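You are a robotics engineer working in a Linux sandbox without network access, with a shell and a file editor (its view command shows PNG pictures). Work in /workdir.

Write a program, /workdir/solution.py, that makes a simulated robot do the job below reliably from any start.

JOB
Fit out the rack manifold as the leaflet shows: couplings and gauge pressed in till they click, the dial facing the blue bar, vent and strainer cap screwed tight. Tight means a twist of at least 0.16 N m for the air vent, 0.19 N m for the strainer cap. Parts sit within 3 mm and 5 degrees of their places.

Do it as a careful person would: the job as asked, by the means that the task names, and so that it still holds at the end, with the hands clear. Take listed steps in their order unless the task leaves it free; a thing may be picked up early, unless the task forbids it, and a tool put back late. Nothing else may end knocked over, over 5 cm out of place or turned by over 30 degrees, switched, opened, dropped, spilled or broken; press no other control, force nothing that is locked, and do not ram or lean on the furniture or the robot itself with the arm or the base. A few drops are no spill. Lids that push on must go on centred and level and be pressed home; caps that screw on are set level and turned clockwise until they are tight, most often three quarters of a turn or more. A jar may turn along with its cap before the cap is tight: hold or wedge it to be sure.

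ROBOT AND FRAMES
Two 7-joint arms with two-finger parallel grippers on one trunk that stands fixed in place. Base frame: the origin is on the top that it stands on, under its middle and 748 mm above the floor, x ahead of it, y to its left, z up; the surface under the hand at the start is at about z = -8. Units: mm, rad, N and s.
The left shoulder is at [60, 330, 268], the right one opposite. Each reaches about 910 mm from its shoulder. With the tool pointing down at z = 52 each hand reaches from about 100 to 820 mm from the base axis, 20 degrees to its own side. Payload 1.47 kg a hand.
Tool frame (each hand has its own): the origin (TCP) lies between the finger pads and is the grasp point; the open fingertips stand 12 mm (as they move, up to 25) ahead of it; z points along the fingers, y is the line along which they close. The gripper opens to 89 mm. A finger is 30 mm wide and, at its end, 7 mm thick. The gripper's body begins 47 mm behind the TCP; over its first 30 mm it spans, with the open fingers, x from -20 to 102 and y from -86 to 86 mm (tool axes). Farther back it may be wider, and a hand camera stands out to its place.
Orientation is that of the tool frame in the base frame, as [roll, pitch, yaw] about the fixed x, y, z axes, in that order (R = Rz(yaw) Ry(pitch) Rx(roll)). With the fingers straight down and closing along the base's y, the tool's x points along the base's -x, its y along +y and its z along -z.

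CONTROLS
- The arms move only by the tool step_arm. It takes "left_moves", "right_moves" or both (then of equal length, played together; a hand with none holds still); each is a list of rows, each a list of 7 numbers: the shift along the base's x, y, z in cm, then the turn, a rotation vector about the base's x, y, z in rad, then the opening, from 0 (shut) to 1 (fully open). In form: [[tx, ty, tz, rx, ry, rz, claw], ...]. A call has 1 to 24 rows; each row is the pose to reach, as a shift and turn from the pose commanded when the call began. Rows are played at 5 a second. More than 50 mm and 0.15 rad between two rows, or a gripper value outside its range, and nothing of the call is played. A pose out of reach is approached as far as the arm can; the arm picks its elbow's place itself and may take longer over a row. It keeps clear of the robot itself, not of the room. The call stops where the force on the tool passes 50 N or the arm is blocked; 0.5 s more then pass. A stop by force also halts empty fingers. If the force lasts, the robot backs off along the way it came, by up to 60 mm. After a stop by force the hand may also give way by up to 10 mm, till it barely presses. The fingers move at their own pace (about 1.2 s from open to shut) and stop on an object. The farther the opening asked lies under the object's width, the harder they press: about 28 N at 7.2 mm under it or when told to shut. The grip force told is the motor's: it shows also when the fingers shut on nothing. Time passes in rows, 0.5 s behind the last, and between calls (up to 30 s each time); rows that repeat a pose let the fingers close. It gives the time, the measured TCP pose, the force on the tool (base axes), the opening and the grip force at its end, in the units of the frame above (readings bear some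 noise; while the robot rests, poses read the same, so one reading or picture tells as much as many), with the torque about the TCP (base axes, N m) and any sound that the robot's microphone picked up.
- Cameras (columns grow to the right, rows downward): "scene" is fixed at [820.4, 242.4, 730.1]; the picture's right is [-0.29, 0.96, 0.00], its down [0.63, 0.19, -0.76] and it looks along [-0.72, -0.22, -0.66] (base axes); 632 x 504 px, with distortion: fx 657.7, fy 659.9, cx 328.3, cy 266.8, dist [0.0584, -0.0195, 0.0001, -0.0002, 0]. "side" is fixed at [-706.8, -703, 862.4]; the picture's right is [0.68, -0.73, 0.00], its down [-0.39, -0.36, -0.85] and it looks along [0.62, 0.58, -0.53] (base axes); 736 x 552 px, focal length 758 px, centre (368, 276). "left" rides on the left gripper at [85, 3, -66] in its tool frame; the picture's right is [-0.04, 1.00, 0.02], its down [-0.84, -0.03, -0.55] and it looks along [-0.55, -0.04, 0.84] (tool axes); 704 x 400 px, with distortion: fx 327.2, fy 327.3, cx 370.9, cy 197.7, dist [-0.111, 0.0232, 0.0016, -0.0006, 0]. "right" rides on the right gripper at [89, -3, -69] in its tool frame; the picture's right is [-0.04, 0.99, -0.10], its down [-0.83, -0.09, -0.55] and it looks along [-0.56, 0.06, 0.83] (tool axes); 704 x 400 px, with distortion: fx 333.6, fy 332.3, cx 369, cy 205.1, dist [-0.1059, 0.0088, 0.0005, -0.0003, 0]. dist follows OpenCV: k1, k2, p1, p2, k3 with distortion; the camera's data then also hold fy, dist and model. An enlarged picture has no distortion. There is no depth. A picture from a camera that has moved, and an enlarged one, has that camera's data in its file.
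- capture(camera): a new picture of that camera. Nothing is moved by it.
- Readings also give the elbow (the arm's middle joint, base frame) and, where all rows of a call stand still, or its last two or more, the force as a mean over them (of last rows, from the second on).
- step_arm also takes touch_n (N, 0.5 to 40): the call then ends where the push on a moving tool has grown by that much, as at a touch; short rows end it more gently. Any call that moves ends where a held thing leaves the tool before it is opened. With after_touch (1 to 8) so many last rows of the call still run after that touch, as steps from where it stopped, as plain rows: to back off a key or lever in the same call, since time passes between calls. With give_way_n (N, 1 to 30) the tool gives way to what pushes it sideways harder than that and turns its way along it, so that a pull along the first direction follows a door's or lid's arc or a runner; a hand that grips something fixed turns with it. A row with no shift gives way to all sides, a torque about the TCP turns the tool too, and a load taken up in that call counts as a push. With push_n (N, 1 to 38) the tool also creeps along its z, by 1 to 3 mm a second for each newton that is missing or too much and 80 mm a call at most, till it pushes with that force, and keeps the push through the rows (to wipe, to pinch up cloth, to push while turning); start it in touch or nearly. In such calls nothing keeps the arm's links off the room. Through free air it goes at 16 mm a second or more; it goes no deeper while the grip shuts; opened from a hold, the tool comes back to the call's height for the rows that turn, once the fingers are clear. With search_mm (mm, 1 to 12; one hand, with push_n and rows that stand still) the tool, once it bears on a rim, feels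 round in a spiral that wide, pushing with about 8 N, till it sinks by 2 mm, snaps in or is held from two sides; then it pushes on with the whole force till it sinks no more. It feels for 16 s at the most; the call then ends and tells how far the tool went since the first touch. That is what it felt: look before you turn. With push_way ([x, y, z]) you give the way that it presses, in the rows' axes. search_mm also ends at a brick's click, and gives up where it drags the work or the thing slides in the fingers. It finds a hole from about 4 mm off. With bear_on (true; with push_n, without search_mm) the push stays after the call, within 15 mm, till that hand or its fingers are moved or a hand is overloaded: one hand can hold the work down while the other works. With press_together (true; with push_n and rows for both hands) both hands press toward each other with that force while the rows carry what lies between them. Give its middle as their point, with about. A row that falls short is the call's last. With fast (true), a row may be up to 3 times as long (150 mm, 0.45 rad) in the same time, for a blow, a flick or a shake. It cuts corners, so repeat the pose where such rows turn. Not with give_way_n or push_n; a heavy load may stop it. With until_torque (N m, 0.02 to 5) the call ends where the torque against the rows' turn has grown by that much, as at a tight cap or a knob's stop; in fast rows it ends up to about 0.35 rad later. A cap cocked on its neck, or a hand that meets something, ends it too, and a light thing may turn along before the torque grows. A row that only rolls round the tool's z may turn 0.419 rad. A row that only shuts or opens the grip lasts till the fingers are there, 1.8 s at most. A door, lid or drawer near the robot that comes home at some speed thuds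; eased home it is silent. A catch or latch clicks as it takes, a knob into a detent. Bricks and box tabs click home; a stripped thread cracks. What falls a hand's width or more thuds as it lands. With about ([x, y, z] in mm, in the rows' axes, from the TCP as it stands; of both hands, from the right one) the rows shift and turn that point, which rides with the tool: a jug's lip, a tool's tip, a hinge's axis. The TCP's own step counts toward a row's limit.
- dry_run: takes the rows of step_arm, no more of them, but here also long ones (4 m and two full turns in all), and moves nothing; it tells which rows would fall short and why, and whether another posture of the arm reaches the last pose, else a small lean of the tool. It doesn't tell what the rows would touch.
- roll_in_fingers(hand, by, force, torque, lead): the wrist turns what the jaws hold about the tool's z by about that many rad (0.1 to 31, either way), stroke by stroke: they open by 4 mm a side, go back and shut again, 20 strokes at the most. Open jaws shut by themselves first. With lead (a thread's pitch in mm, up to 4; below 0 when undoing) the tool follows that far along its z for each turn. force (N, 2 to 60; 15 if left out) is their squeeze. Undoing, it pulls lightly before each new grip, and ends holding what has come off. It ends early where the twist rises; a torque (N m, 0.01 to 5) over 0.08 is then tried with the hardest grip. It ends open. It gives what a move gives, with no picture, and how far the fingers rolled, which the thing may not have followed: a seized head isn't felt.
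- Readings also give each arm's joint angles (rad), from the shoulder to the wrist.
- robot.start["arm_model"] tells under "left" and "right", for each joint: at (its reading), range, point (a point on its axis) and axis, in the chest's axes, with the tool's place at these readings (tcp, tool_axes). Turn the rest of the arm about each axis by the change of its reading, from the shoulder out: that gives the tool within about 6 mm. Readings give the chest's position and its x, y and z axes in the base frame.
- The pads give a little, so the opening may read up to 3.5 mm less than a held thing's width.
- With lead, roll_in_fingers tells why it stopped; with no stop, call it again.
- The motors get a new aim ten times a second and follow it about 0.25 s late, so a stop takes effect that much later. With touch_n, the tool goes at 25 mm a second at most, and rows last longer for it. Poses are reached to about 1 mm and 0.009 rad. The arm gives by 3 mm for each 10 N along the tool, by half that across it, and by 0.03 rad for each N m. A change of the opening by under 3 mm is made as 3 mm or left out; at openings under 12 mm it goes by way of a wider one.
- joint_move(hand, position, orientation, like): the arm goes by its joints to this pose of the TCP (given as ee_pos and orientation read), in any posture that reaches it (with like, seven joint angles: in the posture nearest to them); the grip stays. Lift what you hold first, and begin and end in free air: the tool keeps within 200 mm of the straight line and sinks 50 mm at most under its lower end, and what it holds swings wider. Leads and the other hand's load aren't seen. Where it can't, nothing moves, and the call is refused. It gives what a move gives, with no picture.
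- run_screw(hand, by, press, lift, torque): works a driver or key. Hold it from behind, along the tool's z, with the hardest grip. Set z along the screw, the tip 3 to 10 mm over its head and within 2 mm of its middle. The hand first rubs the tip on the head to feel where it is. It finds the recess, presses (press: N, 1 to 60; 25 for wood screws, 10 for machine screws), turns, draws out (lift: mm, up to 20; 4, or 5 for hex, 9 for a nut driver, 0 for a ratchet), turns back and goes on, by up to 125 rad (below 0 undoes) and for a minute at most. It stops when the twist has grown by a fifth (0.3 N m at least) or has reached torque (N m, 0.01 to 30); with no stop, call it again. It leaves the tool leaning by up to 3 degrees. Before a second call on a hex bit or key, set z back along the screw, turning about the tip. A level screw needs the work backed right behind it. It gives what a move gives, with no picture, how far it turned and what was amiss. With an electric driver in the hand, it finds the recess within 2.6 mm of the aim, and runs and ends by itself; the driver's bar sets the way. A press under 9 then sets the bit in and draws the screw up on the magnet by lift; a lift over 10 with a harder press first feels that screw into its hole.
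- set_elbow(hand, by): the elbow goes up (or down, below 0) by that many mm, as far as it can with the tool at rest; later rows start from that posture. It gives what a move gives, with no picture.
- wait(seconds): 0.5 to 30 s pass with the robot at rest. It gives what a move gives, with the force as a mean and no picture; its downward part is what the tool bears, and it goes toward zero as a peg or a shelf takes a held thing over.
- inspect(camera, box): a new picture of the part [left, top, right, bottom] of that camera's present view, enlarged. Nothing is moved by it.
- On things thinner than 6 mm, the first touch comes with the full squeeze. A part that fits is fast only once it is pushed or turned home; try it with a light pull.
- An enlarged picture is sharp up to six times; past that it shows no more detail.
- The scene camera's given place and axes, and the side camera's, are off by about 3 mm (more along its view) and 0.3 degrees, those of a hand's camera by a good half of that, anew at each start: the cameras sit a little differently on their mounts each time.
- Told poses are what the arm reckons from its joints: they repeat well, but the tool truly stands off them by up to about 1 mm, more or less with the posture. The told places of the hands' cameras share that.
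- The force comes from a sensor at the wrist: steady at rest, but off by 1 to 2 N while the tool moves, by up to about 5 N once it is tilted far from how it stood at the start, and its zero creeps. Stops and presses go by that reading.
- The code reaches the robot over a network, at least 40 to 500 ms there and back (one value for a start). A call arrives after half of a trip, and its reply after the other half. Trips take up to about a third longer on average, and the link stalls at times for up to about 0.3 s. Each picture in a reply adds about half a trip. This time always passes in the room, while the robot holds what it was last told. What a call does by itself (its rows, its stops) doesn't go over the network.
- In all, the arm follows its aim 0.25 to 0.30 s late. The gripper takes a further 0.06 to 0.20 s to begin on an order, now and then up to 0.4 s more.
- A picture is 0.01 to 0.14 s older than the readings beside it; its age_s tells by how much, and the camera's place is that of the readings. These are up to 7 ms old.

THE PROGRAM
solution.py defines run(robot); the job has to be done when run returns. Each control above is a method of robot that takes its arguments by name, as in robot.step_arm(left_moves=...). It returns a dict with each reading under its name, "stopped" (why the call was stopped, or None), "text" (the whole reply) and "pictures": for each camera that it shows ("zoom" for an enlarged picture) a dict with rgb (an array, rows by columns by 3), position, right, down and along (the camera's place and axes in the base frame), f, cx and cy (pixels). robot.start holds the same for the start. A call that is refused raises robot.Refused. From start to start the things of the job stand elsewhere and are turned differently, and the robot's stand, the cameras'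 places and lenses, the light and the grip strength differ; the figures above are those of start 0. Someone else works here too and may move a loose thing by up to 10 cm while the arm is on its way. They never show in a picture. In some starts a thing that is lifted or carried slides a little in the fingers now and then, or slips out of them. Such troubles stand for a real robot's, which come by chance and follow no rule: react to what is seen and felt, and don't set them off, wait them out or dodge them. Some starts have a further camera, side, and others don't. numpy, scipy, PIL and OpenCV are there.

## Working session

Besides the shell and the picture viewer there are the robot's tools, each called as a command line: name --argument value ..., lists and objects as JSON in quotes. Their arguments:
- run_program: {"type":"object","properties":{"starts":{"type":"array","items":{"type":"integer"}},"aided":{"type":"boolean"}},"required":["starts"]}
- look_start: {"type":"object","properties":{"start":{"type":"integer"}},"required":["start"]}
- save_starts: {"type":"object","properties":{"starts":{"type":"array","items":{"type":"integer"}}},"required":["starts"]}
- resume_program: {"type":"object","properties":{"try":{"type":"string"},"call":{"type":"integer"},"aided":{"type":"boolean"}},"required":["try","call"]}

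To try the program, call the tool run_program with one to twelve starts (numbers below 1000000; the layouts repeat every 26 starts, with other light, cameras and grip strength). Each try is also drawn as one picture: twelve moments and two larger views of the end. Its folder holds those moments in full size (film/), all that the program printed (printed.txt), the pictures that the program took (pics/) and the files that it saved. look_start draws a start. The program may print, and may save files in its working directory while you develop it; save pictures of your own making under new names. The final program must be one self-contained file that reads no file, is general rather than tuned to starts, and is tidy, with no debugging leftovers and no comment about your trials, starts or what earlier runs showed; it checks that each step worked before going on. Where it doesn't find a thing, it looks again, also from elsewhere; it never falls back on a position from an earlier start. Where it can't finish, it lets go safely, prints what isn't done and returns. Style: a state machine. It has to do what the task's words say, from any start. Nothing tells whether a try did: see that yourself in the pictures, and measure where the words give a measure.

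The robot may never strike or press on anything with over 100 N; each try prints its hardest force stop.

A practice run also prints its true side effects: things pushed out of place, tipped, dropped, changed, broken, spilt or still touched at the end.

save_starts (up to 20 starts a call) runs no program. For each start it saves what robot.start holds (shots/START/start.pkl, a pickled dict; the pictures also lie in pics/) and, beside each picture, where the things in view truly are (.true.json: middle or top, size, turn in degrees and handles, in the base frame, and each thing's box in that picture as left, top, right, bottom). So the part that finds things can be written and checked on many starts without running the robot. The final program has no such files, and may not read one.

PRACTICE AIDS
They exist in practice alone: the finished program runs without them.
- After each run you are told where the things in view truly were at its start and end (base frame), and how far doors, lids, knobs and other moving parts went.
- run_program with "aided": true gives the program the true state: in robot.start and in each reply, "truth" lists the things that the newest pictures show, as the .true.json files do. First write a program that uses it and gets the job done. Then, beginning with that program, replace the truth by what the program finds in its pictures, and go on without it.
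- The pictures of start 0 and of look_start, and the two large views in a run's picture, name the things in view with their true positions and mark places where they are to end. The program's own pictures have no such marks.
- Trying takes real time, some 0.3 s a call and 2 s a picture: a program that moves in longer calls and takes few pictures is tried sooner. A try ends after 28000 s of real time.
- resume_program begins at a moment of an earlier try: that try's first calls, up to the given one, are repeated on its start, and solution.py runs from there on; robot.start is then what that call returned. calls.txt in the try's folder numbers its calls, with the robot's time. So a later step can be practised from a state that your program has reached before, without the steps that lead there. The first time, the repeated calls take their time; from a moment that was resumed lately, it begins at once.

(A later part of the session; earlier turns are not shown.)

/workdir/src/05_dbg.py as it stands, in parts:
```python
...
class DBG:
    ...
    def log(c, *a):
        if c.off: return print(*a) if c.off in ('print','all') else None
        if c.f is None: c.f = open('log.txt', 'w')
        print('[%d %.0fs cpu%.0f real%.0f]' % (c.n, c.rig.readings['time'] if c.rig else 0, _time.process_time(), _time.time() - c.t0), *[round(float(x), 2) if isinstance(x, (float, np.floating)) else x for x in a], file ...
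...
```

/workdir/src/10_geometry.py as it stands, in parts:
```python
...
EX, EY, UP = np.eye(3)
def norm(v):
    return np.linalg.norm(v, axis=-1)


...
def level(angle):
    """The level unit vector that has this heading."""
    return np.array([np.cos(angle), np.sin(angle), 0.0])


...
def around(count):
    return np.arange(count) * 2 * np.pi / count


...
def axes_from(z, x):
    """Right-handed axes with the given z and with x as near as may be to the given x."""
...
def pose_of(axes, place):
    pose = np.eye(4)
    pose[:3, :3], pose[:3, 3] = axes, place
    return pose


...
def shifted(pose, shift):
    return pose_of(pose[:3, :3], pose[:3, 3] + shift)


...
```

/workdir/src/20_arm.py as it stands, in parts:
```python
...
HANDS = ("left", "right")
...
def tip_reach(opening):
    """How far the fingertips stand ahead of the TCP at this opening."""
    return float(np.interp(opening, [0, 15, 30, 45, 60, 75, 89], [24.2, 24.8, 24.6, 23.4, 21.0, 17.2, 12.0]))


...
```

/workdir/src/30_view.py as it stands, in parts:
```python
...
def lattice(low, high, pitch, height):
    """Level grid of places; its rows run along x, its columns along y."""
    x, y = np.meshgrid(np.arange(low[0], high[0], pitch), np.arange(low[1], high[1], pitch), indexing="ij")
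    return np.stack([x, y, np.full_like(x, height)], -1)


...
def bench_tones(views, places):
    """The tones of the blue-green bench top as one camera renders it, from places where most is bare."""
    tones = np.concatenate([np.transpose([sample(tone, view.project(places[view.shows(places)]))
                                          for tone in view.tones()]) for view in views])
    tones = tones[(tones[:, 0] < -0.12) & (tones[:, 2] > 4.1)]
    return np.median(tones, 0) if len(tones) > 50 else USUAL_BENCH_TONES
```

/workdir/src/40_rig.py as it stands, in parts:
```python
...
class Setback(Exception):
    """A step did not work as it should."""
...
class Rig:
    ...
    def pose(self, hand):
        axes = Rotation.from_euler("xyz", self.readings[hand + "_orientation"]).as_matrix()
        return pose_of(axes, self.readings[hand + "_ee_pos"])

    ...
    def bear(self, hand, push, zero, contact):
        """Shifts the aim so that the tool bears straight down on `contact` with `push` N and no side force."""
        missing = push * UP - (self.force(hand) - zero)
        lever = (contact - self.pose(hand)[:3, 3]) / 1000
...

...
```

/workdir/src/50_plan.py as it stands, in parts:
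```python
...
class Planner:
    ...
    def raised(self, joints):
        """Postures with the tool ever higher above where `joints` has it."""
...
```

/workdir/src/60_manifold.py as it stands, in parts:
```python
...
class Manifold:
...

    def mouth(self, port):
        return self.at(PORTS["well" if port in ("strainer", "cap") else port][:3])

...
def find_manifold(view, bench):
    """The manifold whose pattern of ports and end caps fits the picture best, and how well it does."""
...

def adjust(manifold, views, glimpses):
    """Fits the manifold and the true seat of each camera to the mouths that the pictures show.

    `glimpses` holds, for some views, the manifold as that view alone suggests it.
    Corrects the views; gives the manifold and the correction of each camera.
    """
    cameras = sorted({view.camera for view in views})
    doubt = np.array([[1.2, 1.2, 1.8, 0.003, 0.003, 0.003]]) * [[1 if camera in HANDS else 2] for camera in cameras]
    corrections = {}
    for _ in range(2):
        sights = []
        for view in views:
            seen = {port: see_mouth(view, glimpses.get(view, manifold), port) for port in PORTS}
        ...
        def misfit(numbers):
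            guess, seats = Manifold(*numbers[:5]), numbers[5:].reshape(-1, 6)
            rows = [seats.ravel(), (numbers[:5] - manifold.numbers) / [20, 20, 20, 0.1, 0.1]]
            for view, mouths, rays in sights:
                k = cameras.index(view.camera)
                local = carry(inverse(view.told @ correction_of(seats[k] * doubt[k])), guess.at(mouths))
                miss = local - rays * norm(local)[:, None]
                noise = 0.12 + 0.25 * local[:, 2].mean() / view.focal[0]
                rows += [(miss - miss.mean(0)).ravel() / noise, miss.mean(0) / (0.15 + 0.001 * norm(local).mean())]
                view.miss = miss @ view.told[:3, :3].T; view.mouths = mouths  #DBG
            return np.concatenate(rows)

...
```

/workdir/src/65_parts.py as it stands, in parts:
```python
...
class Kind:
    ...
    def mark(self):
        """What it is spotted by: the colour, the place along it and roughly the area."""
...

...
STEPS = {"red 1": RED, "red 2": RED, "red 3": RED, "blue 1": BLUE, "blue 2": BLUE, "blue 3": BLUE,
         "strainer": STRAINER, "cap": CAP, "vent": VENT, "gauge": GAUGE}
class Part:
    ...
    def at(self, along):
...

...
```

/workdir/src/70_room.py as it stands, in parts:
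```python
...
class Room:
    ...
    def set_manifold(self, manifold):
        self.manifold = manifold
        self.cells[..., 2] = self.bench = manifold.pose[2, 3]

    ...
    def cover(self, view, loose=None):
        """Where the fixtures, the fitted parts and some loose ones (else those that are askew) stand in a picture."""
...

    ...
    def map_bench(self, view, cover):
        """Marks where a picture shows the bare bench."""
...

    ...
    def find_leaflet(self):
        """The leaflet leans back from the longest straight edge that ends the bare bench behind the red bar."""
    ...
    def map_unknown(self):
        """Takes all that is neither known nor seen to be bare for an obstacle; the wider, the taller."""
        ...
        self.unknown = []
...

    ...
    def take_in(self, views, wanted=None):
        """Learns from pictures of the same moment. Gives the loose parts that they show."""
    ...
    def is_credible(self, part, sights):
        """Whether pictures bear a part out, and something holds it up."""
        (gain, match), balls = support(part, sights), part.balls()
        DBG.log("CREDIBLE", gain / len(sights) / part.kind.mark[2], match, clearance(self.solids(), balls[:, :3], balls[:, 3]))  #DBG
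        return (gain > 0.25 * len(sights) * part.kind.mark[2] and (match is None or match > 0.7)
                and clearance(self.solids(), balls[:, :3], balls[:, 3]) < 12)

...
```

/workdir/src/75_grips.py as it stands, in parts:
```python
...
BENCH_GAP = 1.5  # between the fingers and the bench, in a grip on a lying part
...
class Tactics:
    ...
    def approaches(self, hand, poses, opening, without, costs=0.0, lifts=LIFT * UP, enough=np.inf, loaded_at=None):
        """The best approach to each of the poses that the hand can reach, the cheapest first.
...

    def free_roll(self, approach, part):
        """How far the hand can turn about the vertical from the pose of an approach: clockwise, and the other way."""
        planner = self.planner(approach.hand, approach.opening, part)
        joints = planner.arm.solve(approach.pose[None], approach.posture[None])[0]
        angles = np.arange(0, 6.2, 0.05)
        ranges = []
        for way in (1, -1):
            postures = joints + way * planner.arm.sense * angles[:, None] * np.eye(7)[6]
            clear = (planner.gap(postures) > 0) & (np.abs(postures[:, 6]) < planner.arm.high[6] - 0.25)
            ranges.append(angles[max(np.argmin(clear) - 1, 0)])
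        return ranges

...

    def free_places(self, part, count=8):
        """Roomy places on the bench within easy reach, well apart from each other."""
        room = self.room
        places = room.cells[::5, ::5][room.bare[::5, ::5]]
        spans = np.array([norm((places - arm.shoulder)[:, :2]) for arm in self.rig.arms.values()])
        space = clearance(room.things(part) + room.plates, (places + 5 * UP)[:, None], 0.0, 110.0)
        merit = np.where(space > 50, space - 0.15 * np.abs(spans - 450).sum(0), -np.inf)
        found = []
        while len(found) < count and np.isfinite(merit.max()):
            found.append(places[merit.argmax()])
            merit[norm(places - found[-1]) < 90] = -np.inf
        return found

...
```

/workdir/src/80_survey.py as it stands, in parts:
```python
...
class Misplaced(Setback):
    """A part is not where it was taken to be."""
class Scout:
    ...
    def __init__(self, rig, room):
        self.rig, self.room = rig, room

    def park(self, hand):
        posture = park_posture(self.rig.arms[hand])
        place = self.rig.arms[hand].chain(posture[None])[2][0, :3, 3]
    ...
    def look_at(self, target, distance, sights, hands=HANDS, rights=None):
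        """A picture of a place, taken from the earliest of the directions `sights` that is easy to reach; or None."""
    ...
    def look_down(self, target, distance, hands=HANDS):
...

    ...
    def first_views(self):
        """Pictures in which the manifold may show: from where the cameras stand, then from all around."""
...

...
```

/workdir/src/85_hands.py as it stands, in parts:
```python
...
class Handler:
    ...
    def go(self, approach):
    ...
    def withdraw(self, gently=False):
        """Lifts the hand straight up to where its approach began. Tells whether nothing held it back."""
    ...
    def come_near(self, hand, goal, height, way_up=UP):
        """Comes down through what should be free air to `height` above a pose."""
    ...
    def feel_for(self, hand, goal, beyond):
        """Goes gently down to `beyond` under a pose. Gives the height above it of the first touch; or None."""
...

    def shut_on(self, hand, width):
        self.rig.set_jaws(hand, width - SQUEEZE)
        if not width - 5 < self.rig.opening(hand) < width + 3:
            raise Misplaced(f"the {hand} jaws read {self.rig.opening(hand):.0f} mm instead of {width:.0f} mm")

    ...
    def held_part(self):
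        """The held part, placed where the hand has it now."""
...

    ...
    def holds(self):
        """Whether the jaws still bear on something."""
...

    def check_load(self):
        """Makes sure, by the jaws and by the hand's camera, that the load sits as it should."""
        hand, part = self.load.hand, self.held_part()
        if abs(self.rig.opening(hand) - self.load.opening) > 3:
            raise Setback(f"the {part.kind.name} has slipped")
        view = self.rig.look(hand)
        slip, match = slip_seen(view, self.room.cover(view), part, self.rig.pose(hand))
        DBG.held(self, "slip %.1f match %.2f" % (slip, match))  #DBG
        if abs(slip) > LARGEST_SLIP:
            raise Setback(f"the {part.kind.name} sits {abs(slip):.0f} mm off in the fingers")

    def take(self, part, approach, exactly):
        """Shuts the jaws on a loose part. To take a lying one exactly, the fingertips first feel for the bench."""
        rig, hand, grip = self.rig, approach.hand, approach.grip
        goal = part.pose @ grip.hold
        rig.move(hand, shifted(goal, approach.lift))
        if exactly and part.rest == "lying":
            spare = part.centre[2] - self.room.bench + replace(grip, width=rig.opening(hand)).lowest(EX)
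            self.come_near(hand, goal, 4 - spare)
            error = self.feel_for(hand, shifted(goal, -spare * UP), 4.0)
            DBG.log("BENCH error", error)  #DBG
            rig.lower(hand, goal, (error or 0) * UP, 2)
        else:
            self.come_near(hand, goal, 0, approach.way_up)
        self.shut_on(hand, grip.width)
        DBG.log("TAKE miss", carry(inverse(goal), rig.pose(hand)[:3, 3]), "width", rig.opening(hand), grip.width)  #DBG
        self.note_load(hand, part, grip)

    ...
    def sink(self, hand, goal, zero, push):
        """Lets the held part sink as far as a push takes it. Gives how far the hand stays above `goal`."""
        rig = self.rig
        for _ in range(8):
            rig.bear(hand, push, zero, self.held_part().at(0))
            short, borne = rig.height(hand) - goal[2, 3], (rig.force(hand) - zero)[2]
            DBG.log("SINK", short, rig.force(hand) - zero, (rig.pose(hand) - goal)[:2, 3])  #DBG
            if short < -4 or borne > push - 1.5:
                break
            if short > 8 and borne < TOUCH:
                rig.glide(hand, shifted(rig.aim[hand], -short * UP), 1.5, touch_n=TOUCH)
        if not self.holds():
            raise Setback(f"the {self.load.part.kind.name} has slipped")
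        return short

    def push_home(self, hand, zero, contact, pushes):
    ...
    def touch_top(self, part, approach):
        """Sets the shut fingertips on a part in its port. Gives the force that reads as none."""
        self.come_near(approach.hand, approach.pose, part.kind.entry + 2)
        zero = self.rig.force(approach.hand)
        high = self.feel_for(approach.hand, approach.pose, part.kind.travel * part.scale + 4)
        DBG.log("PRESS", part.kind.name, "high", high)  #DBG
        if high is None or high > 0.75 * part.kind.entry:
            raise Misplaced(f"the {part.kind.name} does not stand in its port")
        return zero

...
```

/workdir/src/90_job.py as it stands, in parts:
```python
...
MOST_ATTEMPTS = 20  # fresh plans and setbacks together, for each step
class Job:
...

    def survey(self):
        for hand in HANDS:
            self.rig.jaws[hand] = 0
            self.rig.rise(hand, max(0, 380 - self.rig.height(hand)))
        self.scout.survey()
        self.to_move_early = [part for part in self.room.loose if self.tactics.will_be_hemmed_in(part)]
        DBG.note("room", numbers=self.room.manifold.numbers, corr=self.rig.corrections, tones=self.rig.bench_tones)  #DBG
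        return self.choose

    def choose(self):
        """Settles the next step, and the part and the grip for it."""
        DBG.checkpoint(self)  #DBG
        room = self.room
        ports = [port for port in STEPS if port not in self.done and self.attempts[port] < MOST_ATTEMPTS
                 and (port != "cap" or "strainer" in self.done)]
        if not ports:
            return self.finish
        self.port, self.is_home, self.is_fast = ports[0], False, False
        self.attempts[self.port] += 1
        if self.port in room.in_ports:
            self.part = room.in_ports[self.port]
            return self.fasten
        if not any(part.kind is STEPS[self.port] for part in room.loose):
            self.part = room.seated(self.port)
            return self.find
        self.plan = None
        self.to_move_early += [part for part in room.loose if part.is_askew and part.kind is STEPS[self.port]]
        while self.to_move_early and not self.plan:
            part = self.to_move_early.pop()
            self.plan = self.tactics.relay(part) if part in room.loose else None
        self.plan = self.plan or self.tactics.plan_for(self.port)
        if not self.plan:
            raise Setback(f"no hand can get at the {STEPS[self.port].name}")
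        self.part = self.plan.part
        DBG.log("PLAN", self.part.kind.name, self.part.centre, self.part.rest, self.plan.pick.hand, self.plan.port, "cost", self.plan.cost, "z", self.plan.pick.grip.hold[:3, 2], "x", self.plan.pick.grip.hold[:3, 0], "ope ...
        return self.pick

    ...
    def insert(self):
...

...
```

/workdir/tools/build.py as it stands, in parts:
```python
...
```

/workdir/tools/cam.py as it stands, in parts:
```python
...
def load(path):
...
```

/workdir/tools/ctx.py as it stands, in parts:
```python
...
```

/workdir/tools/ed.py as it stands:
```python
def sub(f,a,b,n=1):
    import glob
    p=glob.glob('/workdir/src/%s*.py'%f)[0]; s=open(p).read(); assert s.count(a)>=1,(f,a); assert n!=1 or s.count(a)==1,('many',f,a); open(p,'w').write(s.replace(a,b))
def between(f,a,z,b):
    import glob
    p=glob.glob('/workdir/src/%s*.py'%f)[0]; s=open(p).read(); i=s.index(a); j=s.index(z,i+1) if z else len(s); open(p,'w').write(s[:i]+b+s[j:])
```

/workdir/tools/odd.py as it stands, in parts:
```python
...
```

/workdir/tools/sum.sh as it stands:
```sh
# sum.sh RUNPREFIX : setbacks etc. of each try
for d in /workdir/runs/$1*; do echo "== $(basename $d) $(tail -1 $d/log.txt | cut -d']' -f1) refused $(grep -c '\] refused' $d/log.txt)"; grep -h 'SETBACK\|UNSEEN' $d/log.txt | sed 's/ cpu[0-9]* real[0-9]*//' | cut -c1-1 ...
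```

```bash
cd /workdir && cat tools/oddv.py | head -40; cat tools/pv.py; grep -v '\]   \. ' runs/040_start220/log.txt | sed 's/ cpu[0-9]* real[0-9]*//' | cut -c1-150 | awk -F'[[ ]' '$2>=535 && $2<=590'
```

```text
"""oddv.py RUN:N ... : the views of examinations"""
from odd import *
rows=[]
for a in sys.argv[1:]:
    r,k=a.split(':'); run=glob.glob('/workdir/runs/*_start'+r)[-1].split('/')[-1]
    for run,n,vs,room,ck in cases([run]):
        if n['n']==int(k.rstrip('t')):
            c=n['place']+15*UP if k[-1]!='t' else np.array(n['truth']['centre']); print(a,n['place'],n['truth']['centre'],(carry(inverse(room.manifold.pose),n['truth']['centre'])/room.manifold.scale).round())
            ims=[(255*(crop(v,c,70,170)/255.)**.7).astype(np.uint8) for v in vs]; cv2.putText(ims[0],a,(2,11),0,.4,(255,255,0),1); rows.append(hcat(ims))
save(vcat(rows))
"""pv.py RUN N... : views with the fixtures drawn"""
import sys; sys.path.insert(0,'/workdir/tools')
from ctx import *
vs,no,room=context(sys.argv[1] if 'start' in sys.argv[1] else '0*_start'+sys.argv[1]); ims=[]
for n in map(int,sys.argv[2:]):
    v=min(vs,key=lambda v:abs(v.n-n)); im=(255*(v.rgb/255.)**.75).astype(np.uint8)
    for s in room.fixtures()+room.plates:
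        if isinstance(s,Box):
            C=np.array([[a,b,c] for a in(-1,1) for b in(-1,1) for c in(-1,1)])
            for i in range(8):
                for j in range(i):
                    if np.abs(C[i]-C[j]).sum()==2 and C[i][2]+C[j][2]==2:
                        P=s.centre+(np.linspace(C[i],C[j],12)*s.half)@s.axes.T; P=P[v.shows(P)]
                        if len(P)>1: cv2.polylines(im,[v.project(P).round().astype(np.int32)],False,(255,255,0),1)
    cv2.putText(im,str(v.n),(4,16),0,.6,(255,255,255),2); ims.append(im)
save(vcat([hcat(ims[i:i+2]) for i in range(0,len(ims),2)]))
[557 1090s] CREDIBLE -0.11 0.42 -54.79
[583 1147s] CREDIBLE 0.31 0.7 -25.22
[583 1147s] STRAY air vent [649.65 376.28  33.23] [ 0.34 -0.94 -0.08] False [0.99] 21.68
[583 1147s] STATE choose vent
[583 1147s] ODD 33 [-28.02 -29.54]
[583 1147s] ODD 27 [-28.45 -31.97]
[583 1147s] ODD 20 [-28.31 -31.13]
[583 1147s] ODD 40 [-25.53 -27.66]
[583 1147s] ODD 12 [-28.79 -31.4 ]
[583 1147s] ODD 33 [-28.02 -29.54]
[583 1147s] ODD 27 [-28.45 -31.97]
[583 1147s] ODD 20 [-28.31 -31.13]
[583 1147s] ODD 40 [-25.53 -27.66]
[583 1147s] ODD 12 [-28.79 -31.4 ]
[583 1147s] ODD 33 [-28.02 -29.54]
[583 1147s] ODD 27 [-28.45 -31.97]
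[583 1147s] ODD 20 [-28.31 -31.13]
[583 1147s] ODD 40 [-25.53 -27.66]
[583 1147s] ODD 12 [-28.79 -31.4 ]
[583 1147s] SETBACK Setback no hand can get at the air vent
[583 1147s] STATE recover vent
[583 1147s] STATE choose vent
[583 1147s] ODD 33 [-28.02 -29.54]
[583 1147s] ODD 27 [-28.45 -31.97]
[583 1147s] ODD 20 [-28.31 -31.13]
[583 1147s] ODD 40 [-25.53 -27.66]
[583 1147s] ODD 12 [-28.79 -31.4 ]
[583 1147s] ODD 33 [-28.02 -29.54]
[583 1147s] ODD 27 [-28.45 -31.97]
[583 1147s] ODD 20 [-28.31 -31.13]
[583 1147s] ODD 40 [-25.53 -27.66]
[583 1147s] ODD 12 [-28.79 -31.4 ]
[583 1147s] ODD 33 [-28.02 -29.54]
[583 1147s] ODD 27 [-28.45 -31.97]
[583 1147s] ODD 20 [-28.31 -31.13]
[583 1147s] ODD 40 [-25.53 -27.66]
[583 1147s] ODD 12 [-28.79 -31.4 ]
[583 1147s] SETBACK Setback no hand can get at the air vent
[583 1147s] STATE recover vent
[583 1147s] STATE choose vent
[583 1147s] ODD 33 [-28.02 -29.54]
[583 1147s] ODD 27 [-28.45 -31.97]
[583 1147s] ODD 20 [-28.31 -31.13]
[583 1147s] ODD 40 [-25.53 -27.66]
[583 1147s] ODD 12 [-28.79 -31.4 ]
[583 1147s] ODD 33 [-28.02 -29.54]
[583 1147s] ODD 27 [-28.45 -31.97]
[583 1147s] ODD 20 [-28.31 -31.13]
[583 1147s] ODD 40 [-25.53 -27.66]
[583 1147s] ODD 12 [-28.79 -31.4 ]
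[583 1147s] ODD 33 [-28.02 -29.54]
[583 1147s] ODD 27 [-28.45 -31.97]
[583 1147s] ODD 20 [-28.31 -31.13]
[583 1147s] ODD 40 [-25.53 -27.66]
[583 1147s] ODD 12 [-28.79 -31.4 ]
[583 1147s] SETBACK Setback no hand can get at the air vent
[583 1147s] STATE recover vent
[583 1147s] STATE choose vent
[583 1147s] ODD 33 [-28.02 -29.54]
[583 1147s] ODD 27 [-28.45 -31.97]
[583 1147s] ODD 20 [-28.31 -31.13]
[583 1147s] ODD 40 [-25.53 -27.66]
[583 1147s] ODD 12 [-28.79 -31.4 ]
[583 1147s] ODD 33 [-28.02 -29.54]
[583 1147s] ODD 27 [-28.45 -31.97]
[583 1147s] ODD 20 [-28.31 -31.13]
[583 1147s] ODD 40 [-25.53 -27.66]
[583 1147s] ODD 12 [-28.79 -31.4 ]
[583 1147s] ODD 33 [-28.02 -29.54]
[583 1147s] ODD 27 [-28.45 -31.97]
[583 1147s] ODD 20 [-28.31 -31.13]
[583 1147s] ODD 40 [-25.53 -27.66]
[583 1147s] ODD 12 [-28.79 -31.4 ]
[583 1147s] SETBACK Setback no hand can get at the air vent
[583 1147s] STATE recover vent
[583 1147s] STATE choose vent
[583 1147s] ODD 33 [-28.02 -29.54]
[583 1147s] ODD 27 [-28.45 -31.97]
[583 1147s] ODD 20 [-28.31 -31.13]
[583 1147s] ODD 40 [-25.53 -27.66]
[583 1147s] ODD 12 [-28.79 -31.4 ]
[583 1147s] ODD 33 [-28.02 -29.54]
[583 1147s] ODD 27 [-28.45 -31.97]
[583 1147s] ODD 20 [-28.31 -31.13]
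[583 1147s] ODD 40 [-25.53 -27.66]
[583 1147s] ODD 12 [-28.79 -31.4 ]
[583 1147s] ODD 33 [-28.02 -29.54]
[583 1147s] ODD 27 [-28.45 -31.97]
[583 1147s] ODD 20 [-28.31 -31.13]
[583 1147s] ODD 40 [-25.53 -27.66]
[583 1147s] ODD 12 [-28.79 -31.4 ]
[583 1147s] SETBACK Setback no hand can get at the air vent
[583 1147s] STATE recover vent
[583 1147s] STATE choose vent
[583 1147s] ODD 33 [-28.02 -29.54]
[583 1147s] ODD 27 [-28.45 -31.97]
[583 1147s] ODD 20 [-28.31 -31.13]
[583 1147s] ODD 40 [-25.53 -27.66]
[583 1147s] ODD 12 [-28.79 -31.4 ]
[583 1147s] ODD 33 [-28.02 -29.54]
[583 1147s] ODD 27 [-28.45 -31.97]
[583 1147s] ODD 20 [-28.31 -31.13]
[583 1147s] ODD 40 [-25.53 -27.66]
[583 1147s] ODD 12 [-28.79 -31.4 ]
[583 1147s] ODD 33 [-28.02 -29.54]
[583 1147s] ODD 27 [-28.45 -31.97]
[583 1147s] ODD 20 [-28.31 -31.13]
[583 1147s] ODD 40 [-25.53 -27.66]
[583 1147s] ODD 12 [-28.79 -31.4 ]
[583 1147s] SETBACK Setback no hand can get at the air vent
[583 1147s] STATE recover vent
[583 1147s] STATE choose vent
[583 1147s] ODD 33 [-28.02 -29.54]
[583 1147s] ODD 27 [-28.45 -31.97]
[583 1147s] ODD 20 [-28.31 -31.13]
[583 1147s] ODD 40 [-25.53 -27.66]
[583 1147s] ODD 12 [-28.79 -31.4 ]
[583 1147s] ODD 33 [-28.02 -29.54]
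[583 1147s] ODD 27 [-28.45 -31.97]
[583 1147s] ODD 20 [-28.31 -31.13]
[583 1147s] ODD 40 [-25.53 -27.66]
[583 1147s] ODD 12 [-28.79 -31.4 ]
[583 1147s] ODD 33 [-28.02 -29.54]
[583 1147s] ODD 27 [-28.45 -31.97]
[583 1147s] ODD 20 [-28.31 -31.13]
[583 1147s] ODD 40 [-25.53 -27.66]
[583 1147s] ODD 12 [-28.79 -31.4 ]
[583 1147s] SETBACK Setback no hand can get at the air vent
[583 1147s] STATE recover vent
[583 1147s] STATE choose vent
[583 1147s] ODD 33 [-28.02 -29.54]
[583 1147s] ODD 27 [-28.45 -31.97]
[583 1147s] ODD 20 [-28.31 -31.13]
[583 1147s] ODD 40 [-25.53 -27.66]
[583 1147s] ODD 12 [-28.79 -31.4 ]
[583 1147s] ODD 33 [-28.02 -29.54]
[583 1147s] ODD 27 [-28.45 -31.97]
[583 1147s] ODD 20 [-28.31 -31.13]
[583 1147s] ODD 40 [-25.53 -27.66]
[583 1147s] ODD 12 [-28.79 -31.4 ]
[583 1147s] ODD 33 [-28.02 -29.54]
[583 1147s] ODD 27 [-28.45 -31.97]
[583 1147s] ODD 20 [-28.31 -31.13]
[583 1147s] ODD 40 [-25.53 -27.66]
[583 1147s] ODD 12 [-28.79 -31.4 ]
[583 1147s] SETBACK Setback no hand can get at the air vent
[583 1147s] STATE recover vent
[583 1147s] STATE choose vent
[583 1147s] ODD 33 [-28.02 -29.54]
[583 1147s] ODD 27 [-28.45 -31.97]
[583 1147s] ODD 20 [-28.31 -31.13]
[583 1147s] ODD 40 [-25.53 -27.66]
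[583 1147s] ODD 12 [-28.79 -31.4 ]
[583 1147s] ODD 33 [-28.02 -29.54]
[583 1147s] ODD 27 [-28.45 -31.97]
[583 1147s] ODD 20 [-28.31 -31.13]
[583 1147s] ODD 40 [-25.53 -27.66]
[583 1147s] ODD 12 [-28.79 -31.4 ]
[583 1147s] ODD 33 [-28.02 -29.54]
[583 1147s] ODD 27 [-28.45 -31.97]
[583 1147s] ODD 20 [-28.31 -31.13]
[583 1147s] ODD 40 [-25.53 -27.66]
[583 1147s] ODD 12 [-28.79 -31.4 ]
[583 1147s] SETBACK Setback no hand can get at the air vent
[583 1147s] STATE recover vent
[583 1147s] STATE choose vent
[583 1147s] PLAN gauge [ 181.16 -278.58    5.58] lying left gauge cost 3.6 z [-0.94  0.16 -0.3 ] x [-0.34 -0.45  0.82] open 62.33
[583 1147s] STATE pick gauge
[588 1185s] TRUE gauge [ 183.92 -280.09    5.58]
```

```bash
cd /workdir && grep -n 'SET air vent' runs/040_start220/log.txt | cut -c1-100; n=$(grep -n 'SET air vent' runs/040_start220/log.txt | head -1 | cut -d: -f1); sed -n "$((n-22)),$((n+8))p" runs/040_start220/log.txt | sed 's/ cpu[0-9]* real[0-9]*//; s/ q \[[^]]*\]//' | cut -c1-260; grep -h 'SET air vent\|SET strainer cap' -A7 runs/03[567]*/log.txt runs/040*/log.txt | grep -v '\]   \. ' | grep 'SET\|ENTERED' | sed 's/ cpu[0-9]* real[0-9]*//' | cut -c1-90 | paste - - | head -30
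```

```text
693:[479 946s cpu106 real730] SET air vent depth 3.38 short 3.8 [0.28 0.09 3.64]
[462 916s] PLAN air vent [ 349.81 -495.32    8.3 ] lying left vent cost 5.8 z [-0.69  0.15 -0.71] x [ 0.69 -0.15 -0.71] open 43.67
[462 916s] STATE pick vent
[463 918s]   . step_ l  [308.5, -219.7, 158.3] F [0.3, -0.4, -0.4] T [0.06, 0.04, 0.02] w 43.2 0.0  
[464 920s]   . joint l  [337.0, -476.9, 100.0] F [0.0, -0.5, -0.7] T [-0.02, -0.05, 0.06] w 43.2 0.1  
[465 920s] TRUE air vent [ 347.82 -494.8     8.3 ]
[466 922s]   . step_ l  [334.9, -476.9, 100.0] F [0.3, -0.3, -0.5] T [-0.02, -0.03, 0.04] w 43.2 0.2  
[467 925s]   . step_ l {'touch_n': 3.0} [335.8, -475.8, 44.3] F [0.3, -0.3, -0.7] T [-0.04, -0.06, 0.03] w 43.2 0.0  
[468 927s]   . step_ l {'touch_n': 3.0} [335.6, -476.7, 32.3] F [0.5, -0.4, -0.3] T [0.01, 0.0, 0.03] w 43.2 0.1  
[469 929s]   . step_ l {'touch_n': 3.0} [335.1, -477.1, 24.9] F [0.3, -0.4, 0.6] T [-0.04, -0.03, 0.04] w 43.2 0.1  
[469 929s] BENCH error None
[470 931s]   . step_ l {'touch_n': 3.0} [335.4, -476.5, 29.8] F [0.2, -0.3, -0.7] T [-0.05, -0.05, 0.03] w 43.2 0.1  
[471 932s]   . step_ l  [335.3, -476.5, 29.7] F [0.4, -0.3, -0.6] T [-0.03, -0.06, 0.05] w 26.2 27.9  
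[471 932s] TAKE miss [-0.41  0.09  0.22] width 26.2 26.67
[472 934s]   . step_ l  [334.7, -476.1, 98.7] F [0.2, -0.3, -1.8] T [-0.03, -0.04, 0.03] w 26.2 28.2  
[472 934s] STATE insert vent
[473 937s]   . joint l  [314.0, -338.1, 153.1] F [0.3, -0.4, -1.4] T [0.0, -0.01, 0.03] w 26.2 28.1  
[474 938s]   . joint l  [295.7, -278.3, 170.6] F [0.4, -0.2, -1.4] T [-0.01, -0.02, 0.04] w 26.2 27.4  
[475 938s] HELD slip -0.7 match 0.56 air vent [ 315.38 -288.93  149.07]
[476 942s]   . step_ l {'touch_n': 3.0} [295.9, -277.9, 124.0] F [0.3, -0.3, -1.3] T [0.01, -0.02, 0.05] w 26.2 28.3  
[477 943s]   . step_ l {'touch_n': 3.0} [296.5, -278.3, 111.3] F [0.2, -0.2, -1.4] T [-0.02, -0.04, 0.04] w 26.2 28.1  
[478 943s] HELD slip -0.7 match 0.58 air vent [ 316.18 -289.06   89.84]
[479 946s]   . step_ l {'touch_n': 3.0} [296.4, -278.0, 104.3] F [0.2, -0.5, 0.2] T [-0.02, -0.07, 0.04] w 26.2 27.8 stopped in row 11 (left hand): the force on the tool changed by as much as was asked; the commanded pose now lies on the row's lin 
[479 946s] SET air vent depth 3.38 short 3.8 [0.28 0.09 3.64]
[480 958s]   . step_ l {'search_mm': 4, 'push_n': 8, 'push_way': [0, 0, -1]} [294.7, -281.4, 101.2] F [0.5, -0.2, -0.6] T [-0.02, -0.02, 0.03] w 14.4 0.1 stopped in row 4 (left hand): the held thing left the tool; the commanded pose is now the measured one {'t
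[481 959s]   . step_ l  [294.7, -280.1, 97.6] F [0.3, -0.3, -0.5] T [-0.01, -0.03, 0.05] w 14.4 0.1  
[481 959s] SINK -3.06 [ 0.1 -0.1  0.9] [-1.42 -2.01]
[482 961s]   . step_ l  [294.8, -278.8, 93.2] F [0.4, -0.2, -0.5] T [-0.02, -0.04, 0.03] w 14.4 0.1  {'heard': 'thud, thud'}
[482 961s] SINK -7.46 [0.2 0.  0.9] [-1.32 -0.71]
[482 961s] SETBACK Setback the air vent has slipped
[482 961s] STATE recover vent
[483 962s]   . step_ l  [294.8, -278.8, 93.2] F [0.4, -0.1, -0.5] T [-0.03, -0.03, 0.02] w 36.5 0.1  {'heard': 'thud, thud'}
[410 744s] SET strainer cap depth 1.53 short 3.89 [-0.07 -0.24  3.83]	[412 758s] ENTERED 4 True 0.03
[486 920s] SET air vent depth 4.59 short 2.14 [ 0.19 -0.19  2.01]	[488 939s] ENTERED 4 False 0.01
[486 1038s] SET strainer cap depth 1.54 short 2.14 [-0.09 -0.14  2.11]	[488 1044s] ENTERED 4 True 1.91
[548 1200s] SET air vent depth 4.62 short 1.83 [-0.47 -0.67  1.81]	[550 1207s] ENTERED 4 True 1.61
[332 678s] SET strainer cap depth 1.53 short 3.96 [ 0.37 -0.26  3.88]	[334 685s] ENTERED 4 True 1.08
[394 838s] SET air vent depth 4.6 short 2.15 [ 0.11 -0.1   2.08]	[396 857s] ENTERED 4 False 1.18
[392 798s] SET strainer cap depth 1.54 short 1.64 [-0.63 -0.52  1.63]	[394 805s] ENTERED 4 True 1.43
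[456 961s] SET air vent depth 4.62 short 5.06 [ 0.29 -0.48  4.93]	[459 970s] ENTERED 4 True 4.83
[324 620s] SET strainer cap depth 1.56 short 2.35 [ 0.43 -0.69  2.3 ]	[327 628s] ENTERED 4 True 2.2
[400 814s] SET air vent depth 3.44 short 0.93 [-0.97 -1.01  0.71]	[403 822s] ENTERED 4 True 0.51
[462 859s] SET strainer cap depth 1.58 short 3.27 [ 0.28 -0.33  3.21]	[464 866s] ENTERED 4 True 0.01
[527 1011s] SET air vent depth 3.47 short 3.68 [ 0.19 -0.15  3.69]	[529 1019s] ENTERED 4 True 1.29
[380 742s] SET strainer cap depth 1.55 short 1.69 [-0.85 -0.5   1.61]	[382 760s] ENTERED 4 False 0.61
[446 916s] SET air vent depth 3.42 short -1.44 [-0.    0.02 -1.51]	[448 935s] ENTERED 4 False -2.21
[440 991s] SET strainer cap depth 1.53 short 3.14 [0.29 0.05 3.08]	[507 1162s] SET air vent depth 3.37 short 3.1 [ 0.   -0.12  3.02]
[509 1169s] ENTERED 4 True 0.52	[451 820s] SET strainer cap depth 1.63 short 2.21 [-0.19 -0.35  2.17]
[453 839s] ENTERED 4 False 1.17	[517 984s] SET air vent depth 3.58 short 3.74 [0.25 0.03 3.69]
[519 991s] ENTERED 4 True 1.39	[472 863s] SET strainer cap depth 1.56 short 3.48 [-0.36  0.04  3.47]
[474 869s] ENTERED 4 True 0.97	[534 1017s] SET air vent depth 3.44 short -0.18 [ 0.03  0.35 -0.28]
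[536 1024s] ENTERED 4 True -0.48	[404 838s] SET strainer cap depth 1.6 short 1.02 [ 0.44 -0.26  0.96]
[406 850s] ENTERED 4 True 0.76	[465 998s] SET air vent depth 3.52 short 3.02 [-0.26 -0.04  3.  ]
[467 1011s] ENTERED 4 True 0.1	[444 870s] SET strainer cap depth 1.56 short 1.22 [0.68 0.21 1.16]
[446 878s] ENTERED 4 True 0.66	[582 1188s] SET air vent depth 3.43 short -0.33 [ 0.07  0.38 -0.42]
[584 1195s] ENTERED 4 True -0.42	[428 818s] SET strainer cap depth 1.54 short 3.01 [-0.22 -0.49  3.01]
[430 837s] ENTERED 4 False 0.11	[479 946s] SET air vent depth 3.38 short 3.8 [0.28 0.09 3.64]
[482 961s] SETBACK Setback the air vent has slipped	
```

```bash
cd /workdir && cp -r src bak/src_040 && cat > /tmp/e.py <<'EOF'
import sys; sys.path.insert(0,'/workdir/tools')
from ed import *
# calibration with a felt height
sub('60','''def adjust(manifold, views, glimpses):
    """Fits the manifold and the true seat of each camera to the mouths that the pictures show.

    `glimpses` holds, for some views, the manifold as that view alone suggests it.
''','''def adjust(manifold, views, glimpses, height_doubt):
    """Fits the manifold and the true seat of each camera to the mouths that the pictures show.

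    `glimpses` holds, for some views, the manifold as that view alone suggests it.
''')
sub('60','/ [20, 20, 20, 0.1, 0.1]]','/ [20, 20, height_doubt, 0.1, 0.1]]')
sub('80','''        self.rig, self.room = rig, room

    def park''','''        self.rig, self.room = rig, room
        self.views = []  # of the survey

    def park''')
between('80','    def survey(self):',None,'''    def calibrate(self, manifold, glimpses=None, height_doubt=20.0):
        """Settles the manifold's place, and each camera's seat and colour cast, by the pictures of the survey."""
        rig, views = self.rig, self.views
        manifold, corrections = adjust(manifold, views, glimpses or {}, height_doubt)
        self.room.set_manifold(manifold)
        rig.corrections.update(corrections)
        around_it = manifold.at(lattice([-450, -200], [450, 120], 12, 0)).reshape(-1, 3)
        for camera in corrections:
            rig.bench_tones[camera] = bench_tones([view for view in views if view.camera == camera], around_it)
        for view in views:
            view.bench_tones = rig.bench_tones[view.camera]
        DBG.log("manifold", manifold.numbers * [1, 1, 1, 57.3, 100], {c: k[:3, 3] for c, k in corrections.items()})  #DBG

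    def take_overviews(self):
        """Finds the manifold, and takes pictures from high above along it."""
        room, guesses = self.room, {}
        for view in self.first_views():
            guesses[view] = find_manifold(view, room.bench)
            scores = sorted(score for _, score in guesses.values())
            if len(scores) >= len(self.rig.lenses) and scores[-1] > (8.5 if scores[-2] > 7 else 10.3):
                break
        rough, score = max(guesses.values(), key=lambda guess: guess[1])
        if score <= 7:
            raise Setback("the manifold was not found")
        for stop in sorted(rough.at([(u, 0, 0) for u in (-370, -125, 125, 370)]), key=lambda stop: stop[1]):
            view = self.look_down(stop, 540, [HANDS[int(stop[1] < 0)]])
            if view:
                guesses[view] = find_manifold(view, room.bench)
        for view, (guess, score) in guesses.items(): DBG.log("view", view.camera, score, guess and guess.numbers)  #DBG
        best = max(guesses.values(), key=lambda guess: guess[1])[0]
        self.views = list(guesses)
        self.calibrate(best, {view: guess for view, (guess, score) in guesses.items()
                              if score > 7 and norm(guess.mouth("vent") - best.mouth("vent")) < 25})

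    def survey(self):
        """Finds the manifold, the leaflet and the parts, and calibrates the cameras on the manifold's ports."""
        room = self.room
        self.take_overviews()
        for view in self.views:
            if view.camera in HANDS:
                room.map_bench(view, room.cover(view))
        room.find_leaflet()
        room.map_unknown()
        for hand in sorted(HANDS, key=lambda hand: hand != self.views[-1].camera):
            for angle, u in zip(room.manifold.numbers[3] + around(4) + np.pi / 4, (-30, 70, -30, 70)):
                out = level(angle)
                view = self.look_at(room.manifold.at([u, 0, 60]), 230, [UP + lean * out for lean in (0.45, 0.2, 0)],
                                    [hand], [np.cross(out, UP)])
                self.views += [view] if view else []
        self.calibrate(room.manifold)
        room.take_in([view for view in self.views if view.camera in HANDS])
''')
sub('70','''        self.manifold = manifold
        self.cells''','''        for part in self.loose:
            part.pose = shifted(part.pose, (manifold.pose[2, 3] - self.bench) * UP)
        self.manifold = manifold
        self.cells''')
sub('60','''    def mouth(self, port):''','''    def raised(self, by):
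        return Manifold(*self.numbers + [0, 0, by, 0, 0])

    def mouth(self, port):''')
sub('75','''    def free_roll(self''','''    def touches(self, hand):
        """The approaches that set a hand's shut fingertips on the bare bench, the nearer to the manifold the better."""
        places = [place for place in self.free_places() for _ in range(4)]
        poses = [pose_of(axes_from(-UP, level(k * np.pi / 2)), place + tip_reach(0) * UP) for k, place in enumerate(places)]
        costs = [norm(place - self.room.manifold.pose[:3, 3]) / 100 for place in places]
        return self.approaches(hand, [shifted(pose, BENCH_GAP * UP) for pose in poses], 0, None, costs)

    def free_roll(self''')
sub('75','def free_places(self, part, count=8):','def free_places(self, part=None, count=8):')
sub('85','''    def shut_on(self''','''    def touch_bench(self, approach):
        """Feels for the bench with the shut fingertips. Gives how much higher it is than was thought; or None."""
        self.come_near(approach.hand, approach.pose, 6)
        error = self.feel_for(approach.hand, shifted(approach.pose, -BENCH_GAP * UP), 9.0)
        DBG.log("LEVEL error", approach.hand, approach.pose[:3, 3], error)  #DBG
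        self.withdraw()
        return error

    def shut_on(self''')
sub('85','shifted(goal, -spare * UP), 4.0)','shifted(goal, -spare * UP), 6.0)')
sub('85','part.kind.travel * part.scale + 4)','part.kind.travel * part.scale + 6)')
sub('85','''        for _ in range(8):
            rig.bear(hand, push, zero, self.held_part().at(0))
''','''        for _ in range(8):
            self.check_jaws()
            rig.bear(hand, push, zero, self.held_part().at(0))
''')
sub('85','''        if not self.holds():
            raise Setback(f"the {self.load.part.kind.name} has slipped")
        return short
''','''        self.check_jaws()
        return short
''')
sub('85','''    def check_load(self):''','''    def check_jaws(self):
        if not self.holds():
            raise Setback(f"the {self.load.part.kind.name} has slipped out")

    def check_load(self):''')
sub('90','''        self.scout.survey()
        self.to_move_early''','''        self.scout.survey()
        return self.feel_bench

    def feel_bench(self):
        """Touches the bench with each hand, since pictures tell its height only roughly."""
        errors = []
        for hand in sorted(HANDS, key=self.rig.height):
            with suppress(NoWay):
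                errors.append(self.handler.touch_bench(self.go(self.tactics.touches(hand))))
        errors = [error for error in errors if error is not None]
        if errors:
            self.scout.calibrate(self.room.manifold.raised(np.mean(errors)), height_doubt=0.05)
        self.to_move_early''')
sub('90','''        if not self.plan:
            raise Setback(f"no hand can get at the {STEPS[self.port].name}")
''','''        if not self.plan:
            self.part = next(part for part in room.loose if part.kind is STEPS[self.port])
            self.attempts[self.port] += MOST_ATTEMPTS // 5
            raise Misplaced(f"no hand can get at the {self.part.kind.name}")
''')
sub('70','''gain > 0.25 * len(sights) * part.kind.mark[2] and (match is None or match > 0.7)''','''gain > 0.25 * len(sights) * part.kind.mark[2] and (match is None or match > 0.79)''')
EOF
python3 /tmp/e.py && grep -n "def shifted\|def turned\|def level\|def around\|def clearance" -A8 src/10_geometry.py | head -70; python3 tools/build.py; grep -ln "adjust(\|\.survey(" tools/*.py exp/*.py
```

```text
16:def level(angle):
17-    """The level unit vector that has this heading."""
18-    return np.array([np.cos(angle), np.sin(angle), 0.0])
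19-
20-
21-def heading(v):
22-    return float(np.arctan2(v[1], v[0]))
23-
24-
--
29:def around(count):
30-    return np.arange(count) * 2 * np.pi / count
31-
32-
33-def all_around(count):
34-    """Unit vectors spread evenly over all directions."""
35-    heights = (np.arange(count) + 0.5) * 2 / count - 1
36-    return [np.sqrt(1 - height ** 2) * level(2.4 * k) + height * UP for k, height in enumerate(heights)]
37-
--
78:def shifted(pose, shift):
79-    return pose_of(pose[:3, :3], pose[:3, 3] + shift)
80-
81-
82:def turned(pose, vector, about=None):
83-    about = pose[:3, 3] if about is None else about
84-    axes = turn(vector)
85-    return pose_of(axes @ pose[:3, :3], about + axes @ (pose[:3, 3] - about))
86-
87-
88-def corner_distance(side, end):
89-    return np.hypot(np.maximum(side, 0), np.maximum(end, 0)) + np.minimum(np.maximum(side, end), 0)
90-
--
154:def clearance(solids, centres, radii, enough=40.0):
155-    """Least gap between each set of balls (one set a row) and the solids, capped at `enough`."""
156-    points = centres.reshape(-1, 3)
157-    radius = np.broadcast_to(radii, centres.shape[:-1]).reshape(-1)
158-    gap = np.full(len(points), enough)
159-    columns = np.ascontiguousarray(points.T, np.float32)
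160-    reach = (radius + enough).astype(np.float32)
161-    for solid in solids:
162-        near = np.flatnonzero(np.abs(columns[1] - solid.centre[1]) < reach + solid.extent[1])
tools/acc.py
tools/res.py
tools/rooms.py
exp/s2.py
```

```bash
cd /workdir && cat > exp/e40.py <<'EOF'
DBG.skip = ('red 3','blue 1','blue 2','blue 3','strainer','cap','gauge')
EOF
python3 tools/build.py exp/e40.py && tail -5 solution.py
```

```text
    if 1: return DBG.main(Job(robot))  #DBG
    Job(robot).run()


DBG.skip = ('red 3','blue 1','blue 2','blue 3','strainer','cap','gauge')
```

run_program --starts '[220,187]'

```text
start 220: the program ran to its end; ended at 529 s after 239 calls; force stops 0; side effects: none; picture: runs/041_start220/film.png
truly, at the start (base frame, mm): mesh strainer middle [452.0, -82.0, 17.0], turned 33.0 degrees; blue port coupling middle [92.0, 31.0, 4.0], turned -110.0 degrees; blue port coupling middle [186.0, -189.0, 4.0], turned -49.0 degrees; blue port coupling middle [194.0, -80.0, 4.0], turned 80.0 degrees; red port coupling middle [129.0, -115.0, 4.0], turned -92.0 degrees; red port coupling middle [253.0, 15.0, 4.0], turned 35.0 degrees; red port coupling middle [191.0, 278.0, 4.0], turned -123.0 degrees; strainer cap middle [509.0, -307.0, 5.0], turned -121.0 degrees; air vent middle [349.0, -496.0, 6.0], turned -158.0 degrees; push-in gauge middle [182.0, -279.0, 4.0], turned 30.0 degrees; manifold leaflet middle [637.0, -101.0, 129.0], turned -85.0 degrees; thread tape roll middle [596.0, 249.0, 1.0], turned -120.0 degrees
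truly, at the end (base frame, mm): mesh strainer middle [452.0, -82.0, 17.0], turned 33.0 degrees; blue port coupling middle [92.0, 31.0, 4.0], turned -110.0 degrees; blue port coupling middle [186.0, -189.0, 4.0], turned -49.0 degrees; blue port coupling middle [194.0, -80.0, 4.0], turned 80.0 degrees; red port coupling middle [349.0, -42.0, 71.0], turned 164.0 degrees; red port coupling middle [355.0, -93.0, 71.0], turned -54.0 degrees; red port coupling middle [191.0, 278.0, 4.0], turned -123.0 degrees; strainer cap middle [509.0, -307.0, 5.0], turned -121.0 degrees; air vent middle [316.0, -289.0, 73.0], turned -178.0 degrees; push-in gauge middle [182.0, -279.0, 4.0], turned 30.0 degrees

start 187: the program ran to its end; ended at 560 s after 244 calls; force stops 0; side effects: none; picture: runs/041_start187/film.png
truly, at the start (base frame, mm): mesh strainer middle [261.0, -516.0, 15.0], turned -140.0 degrees; blue port coupling middle [416.0, -174.0, 2.0], turned 127.0 degrees; blue port coupling middle [411.0, -112.0, 2.0], turned 173.0 degrees; blue port coupling middle [170.0, -270.0, 2.0], turned 11.0 degrees; red port coupling middle [167.0, 27.0, 2.0], turned 88.0 degrees; red port coupling middle [436.0, -344.0, 2.0], turned 35.0 degrees; red port coupling middle [252.0, -155.0, 2.0], turned -131.0 degrees; strainer cap middle [189.0, -447.0, 3.0], turned 72.0 degrees; air vent middle [239.0, -605.0, 4.0], turned 37.0 degrees; push-in gauge middle [171.0, -386.0, 2.0], turned -112.0 degrees
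truly, at the end (base frame, mm): mesh strainer middle [261.0, -516.0, 15.0], turned -140.0 degrees; blue port coupling middle [416.0, -174.0, 2.0], turned 127.0 degrees; blue port coupling middle [411.0, -112.0, 2.0], turned 173.0 degrees; blue port coupling middle [170.0, -270.0, 2.0], turned 11.0 degrees; red port coupling middle [367.0, -187.0, 70.0], turned -177.0 degrees; red port coupling middle [368.0, -240.0, 70.0], turned -39.0 degrees; red port coupling middle [252.0, -155.0, 2.0], turned -131.0 degrees; strainer cap middle [189.0, -447.0, 3.0], turned 72.0 degrees; air vent middle [307.0, -436.0, 72.0], turned -7.0 degrees; push-in gauge middle [171.0, -386.0, 2.0], turned -112.0 degrees
```

```bash
cd /workdir && cat > tools/lv.sh <<'EOF'
# lv.sh RUNPREFIX : heights
for d in /workdir/runs/$1*; do echo "$(basename $d) z: $(grep -h '\] manifold' $d/log.txt | sed 's/.*manifold \[ *//' | awk '{printf "%s ", $3}') LEVEL: $(grep -h 'LEVEL error' $d/log.txt | sed 's/.*\] //' | tr '\n' ' ') BENCH: $(grep -h 'BENCH error' $d/log.txt | sed 's/.*error //' | tr '\n' ' ') PRESS: $(grep -h '\] PRESS ' $d/log.txt | sed 's/.*high //' | tr '\n' ' ') SEAT: $(grep -h '\] SEATED' $d/log.txt | sed 's/.*SEATED //' | tr '\n' ' ')"; done
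EOF
bash tools/lv.sh 041; bash tools/sum.sh 041; grep -h '\] manifold\|LEVEL\|STATE choose None' runs/041*/log.txt | cut -c1-210
```

```text
041_start187 z: -9.33 -10.3 -8.72  LEVEL: 1.94 1.24  BENCH: -0.69 -0.39 -0.52  PRESS: -1.82 -1.56  SEAT: 
041_start220 z: -2.89 -5.2 -6.85  LEVEL: -1.53 -1.79  BENCH: -1.18 -0.04 -1.72 -0.62  PRESS: 0.26  SEAT: 
== 041_start187 [243 560s cpu79 real471 refused 1
== 041_start220 [238 529s cpu93 real456 refused 1
[163 350s] SETBACK Setback the air vent sits 15 mm off in the fingers
[19 28s cpu4 real24] manifold [ 338.88 -292.51   -9.33  -89.31  105.09] {'left': array([ 0.17,  0.41, -0.22]), 'right': array([-0.09,  0.14, -0.62]), 'scene': array([0.16, 0.36, 4.2 ]), 'side': array([-0.34,  0
[41 68s cpu7 real54] manifold [ 338.24 -292.66  -10.3   -89.36  105.25] {'left': array([-0.71, -0.29, -0.78]), 'right': array([ 0.21,  0.18, -0.93]), 'scene': array([0.04, 0.32, 3.71]), 'side': array([-0.33,  1
[45 109s cpu51 real120] LEVEL error right [480.   20.   15.4] 1.94
[57 134s cpu51 real135] LEVEL error left [480.   20.   15.4] 1.24
[58 136s cpu53 real138] manifold [ 338.27 -292.62   -8.72  -89.34  105.11] {'left': array([-0.73,  0.21, -1.88]), 'right': array([ 0.21,  0.92, -1.97]), 'scene': array([0.08, 0.22, 3.8 ]), 'side': array([-0.32,
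[58 136s cpu65 real150] STATE choose None
[21 29s cpu4 real25] manifold [ 331.58 -146.68   -2.89  -83.53  102.8 ] {'left': array([ 0.,  0., -0.]), 'right': array([0.15, 1.05, 0.34]), 'scene': array([ 0.09, -0.44, -0.96]), 'side': array([ 0., -0., -0.])
[44 74s cpu7 real60] manifold [ 330.45 -146.74   -5.2   -83.48  102.62] {'left': array([-0.61,  1.9 ,  0.18]), 'right': array([0.88, 1.51, 3.37]), 'scene': array([ 0.13, -0.47, -0.39]), 'side': array([0., 0., 0
[48 115s cpu54 real128] LEVEL error right [420.   60.   20.5] -1.53
[59 140s cpu55 real144] LEVEL error left [420.   60.   20.5] -1.79
[60 142s cpu56 real146] manifold [ 330.46 -146.75   -6.85  -83.51  102.7 ] {'left': array([-0.6 ,  1.3 ,  1.45]), 'right': array([0.92, 0.74, 4.66]), 'scene': array([ 0.13, -0.36, -0.43]), 'side': array([-0., -
[60 142s cpu71 real161] STATE choose None
```

```bash
cd /workdir && cat > tools/seg.sh <<'EOF'
# seg.sh RUN FROM TO [width] [all]
d=$(ls -d /workdir/runs/*$1 | tail -1)
if [ -z "$5" ]; then f='\]   \. \|\] ODD\|\] SINK\|\] PUSH\|\] TIGHTEN'; else f='\] ODD'; fi
grep -v "$f" $d/log.txt | sed 's/ cpu[0-9]* real[0-9]*//; s/ q \[[^]]*\]//' | awk -F'[[ ]' -v a=$2 -v b=$3 '$2>=a && $2<=b' | cut -c1-${4:-150} | head -70
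EOF
bash tools/seg.sh 041_start220 145 200 170
```

```text
[150 326s] TRUE air vent [ 347.62 -495.08    6.6 ]
[154 335s] BENCH error -1.72
[156 338s] TAKE miss [-1.75  0.23  0.86] width 26.9 26.68
[157 340s] STATE insert vent
[160 345s] HELD slip 0.6 match 0.50 air vent [ 315.39 -288.83  147.45]
[163 350s] HELD slip 15.0 match 0.00 air vent [ 315.24 -289.54   88.87]
[163 350s] SETBACK Setback the air vent sits 15 mm off in the fingers
[163 350s] STATE recover vent
[165 357s] STATE put_down vent
[174 375s] TRUE air vent [  58.87 -139.03    6.59]
[174 375s] STATE choose vent
[174 375s] PLAN air vent [  58.87 -139.03    6.59] lying left vent cost 2.62 z [-0.82  0.   -0.57] x [ 0.57  0.   -0.82] open 43.68
[174 375s] STATE pick vent
[176 379s] TRUE air vent [  58.33 -139.19    6.59]
[180 388s] BENCH error -0.62
[182 391s] TAKE miss [-1.22  0.08  0.38] width 25.9 26.68
[183 393s] STATE insert vent
[186 398s] HELD slip 0.8 match 0.83 air vent [ 315.35 -288.97  147.58]
[189 403s] HELD slip 0.5 match 0.83 air vent [ 316.01 -289.5    89.17]
[190 406s] SET air vent depth 3.39 short 0.51 [-0.59 -0.23  0.46]
[192 425s] ENTERED 4 False -0.74
[193 426s] STATE leave_in_port vent
[196 431s] STATE fasten vent
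[196 431s] STATE screw vent
```

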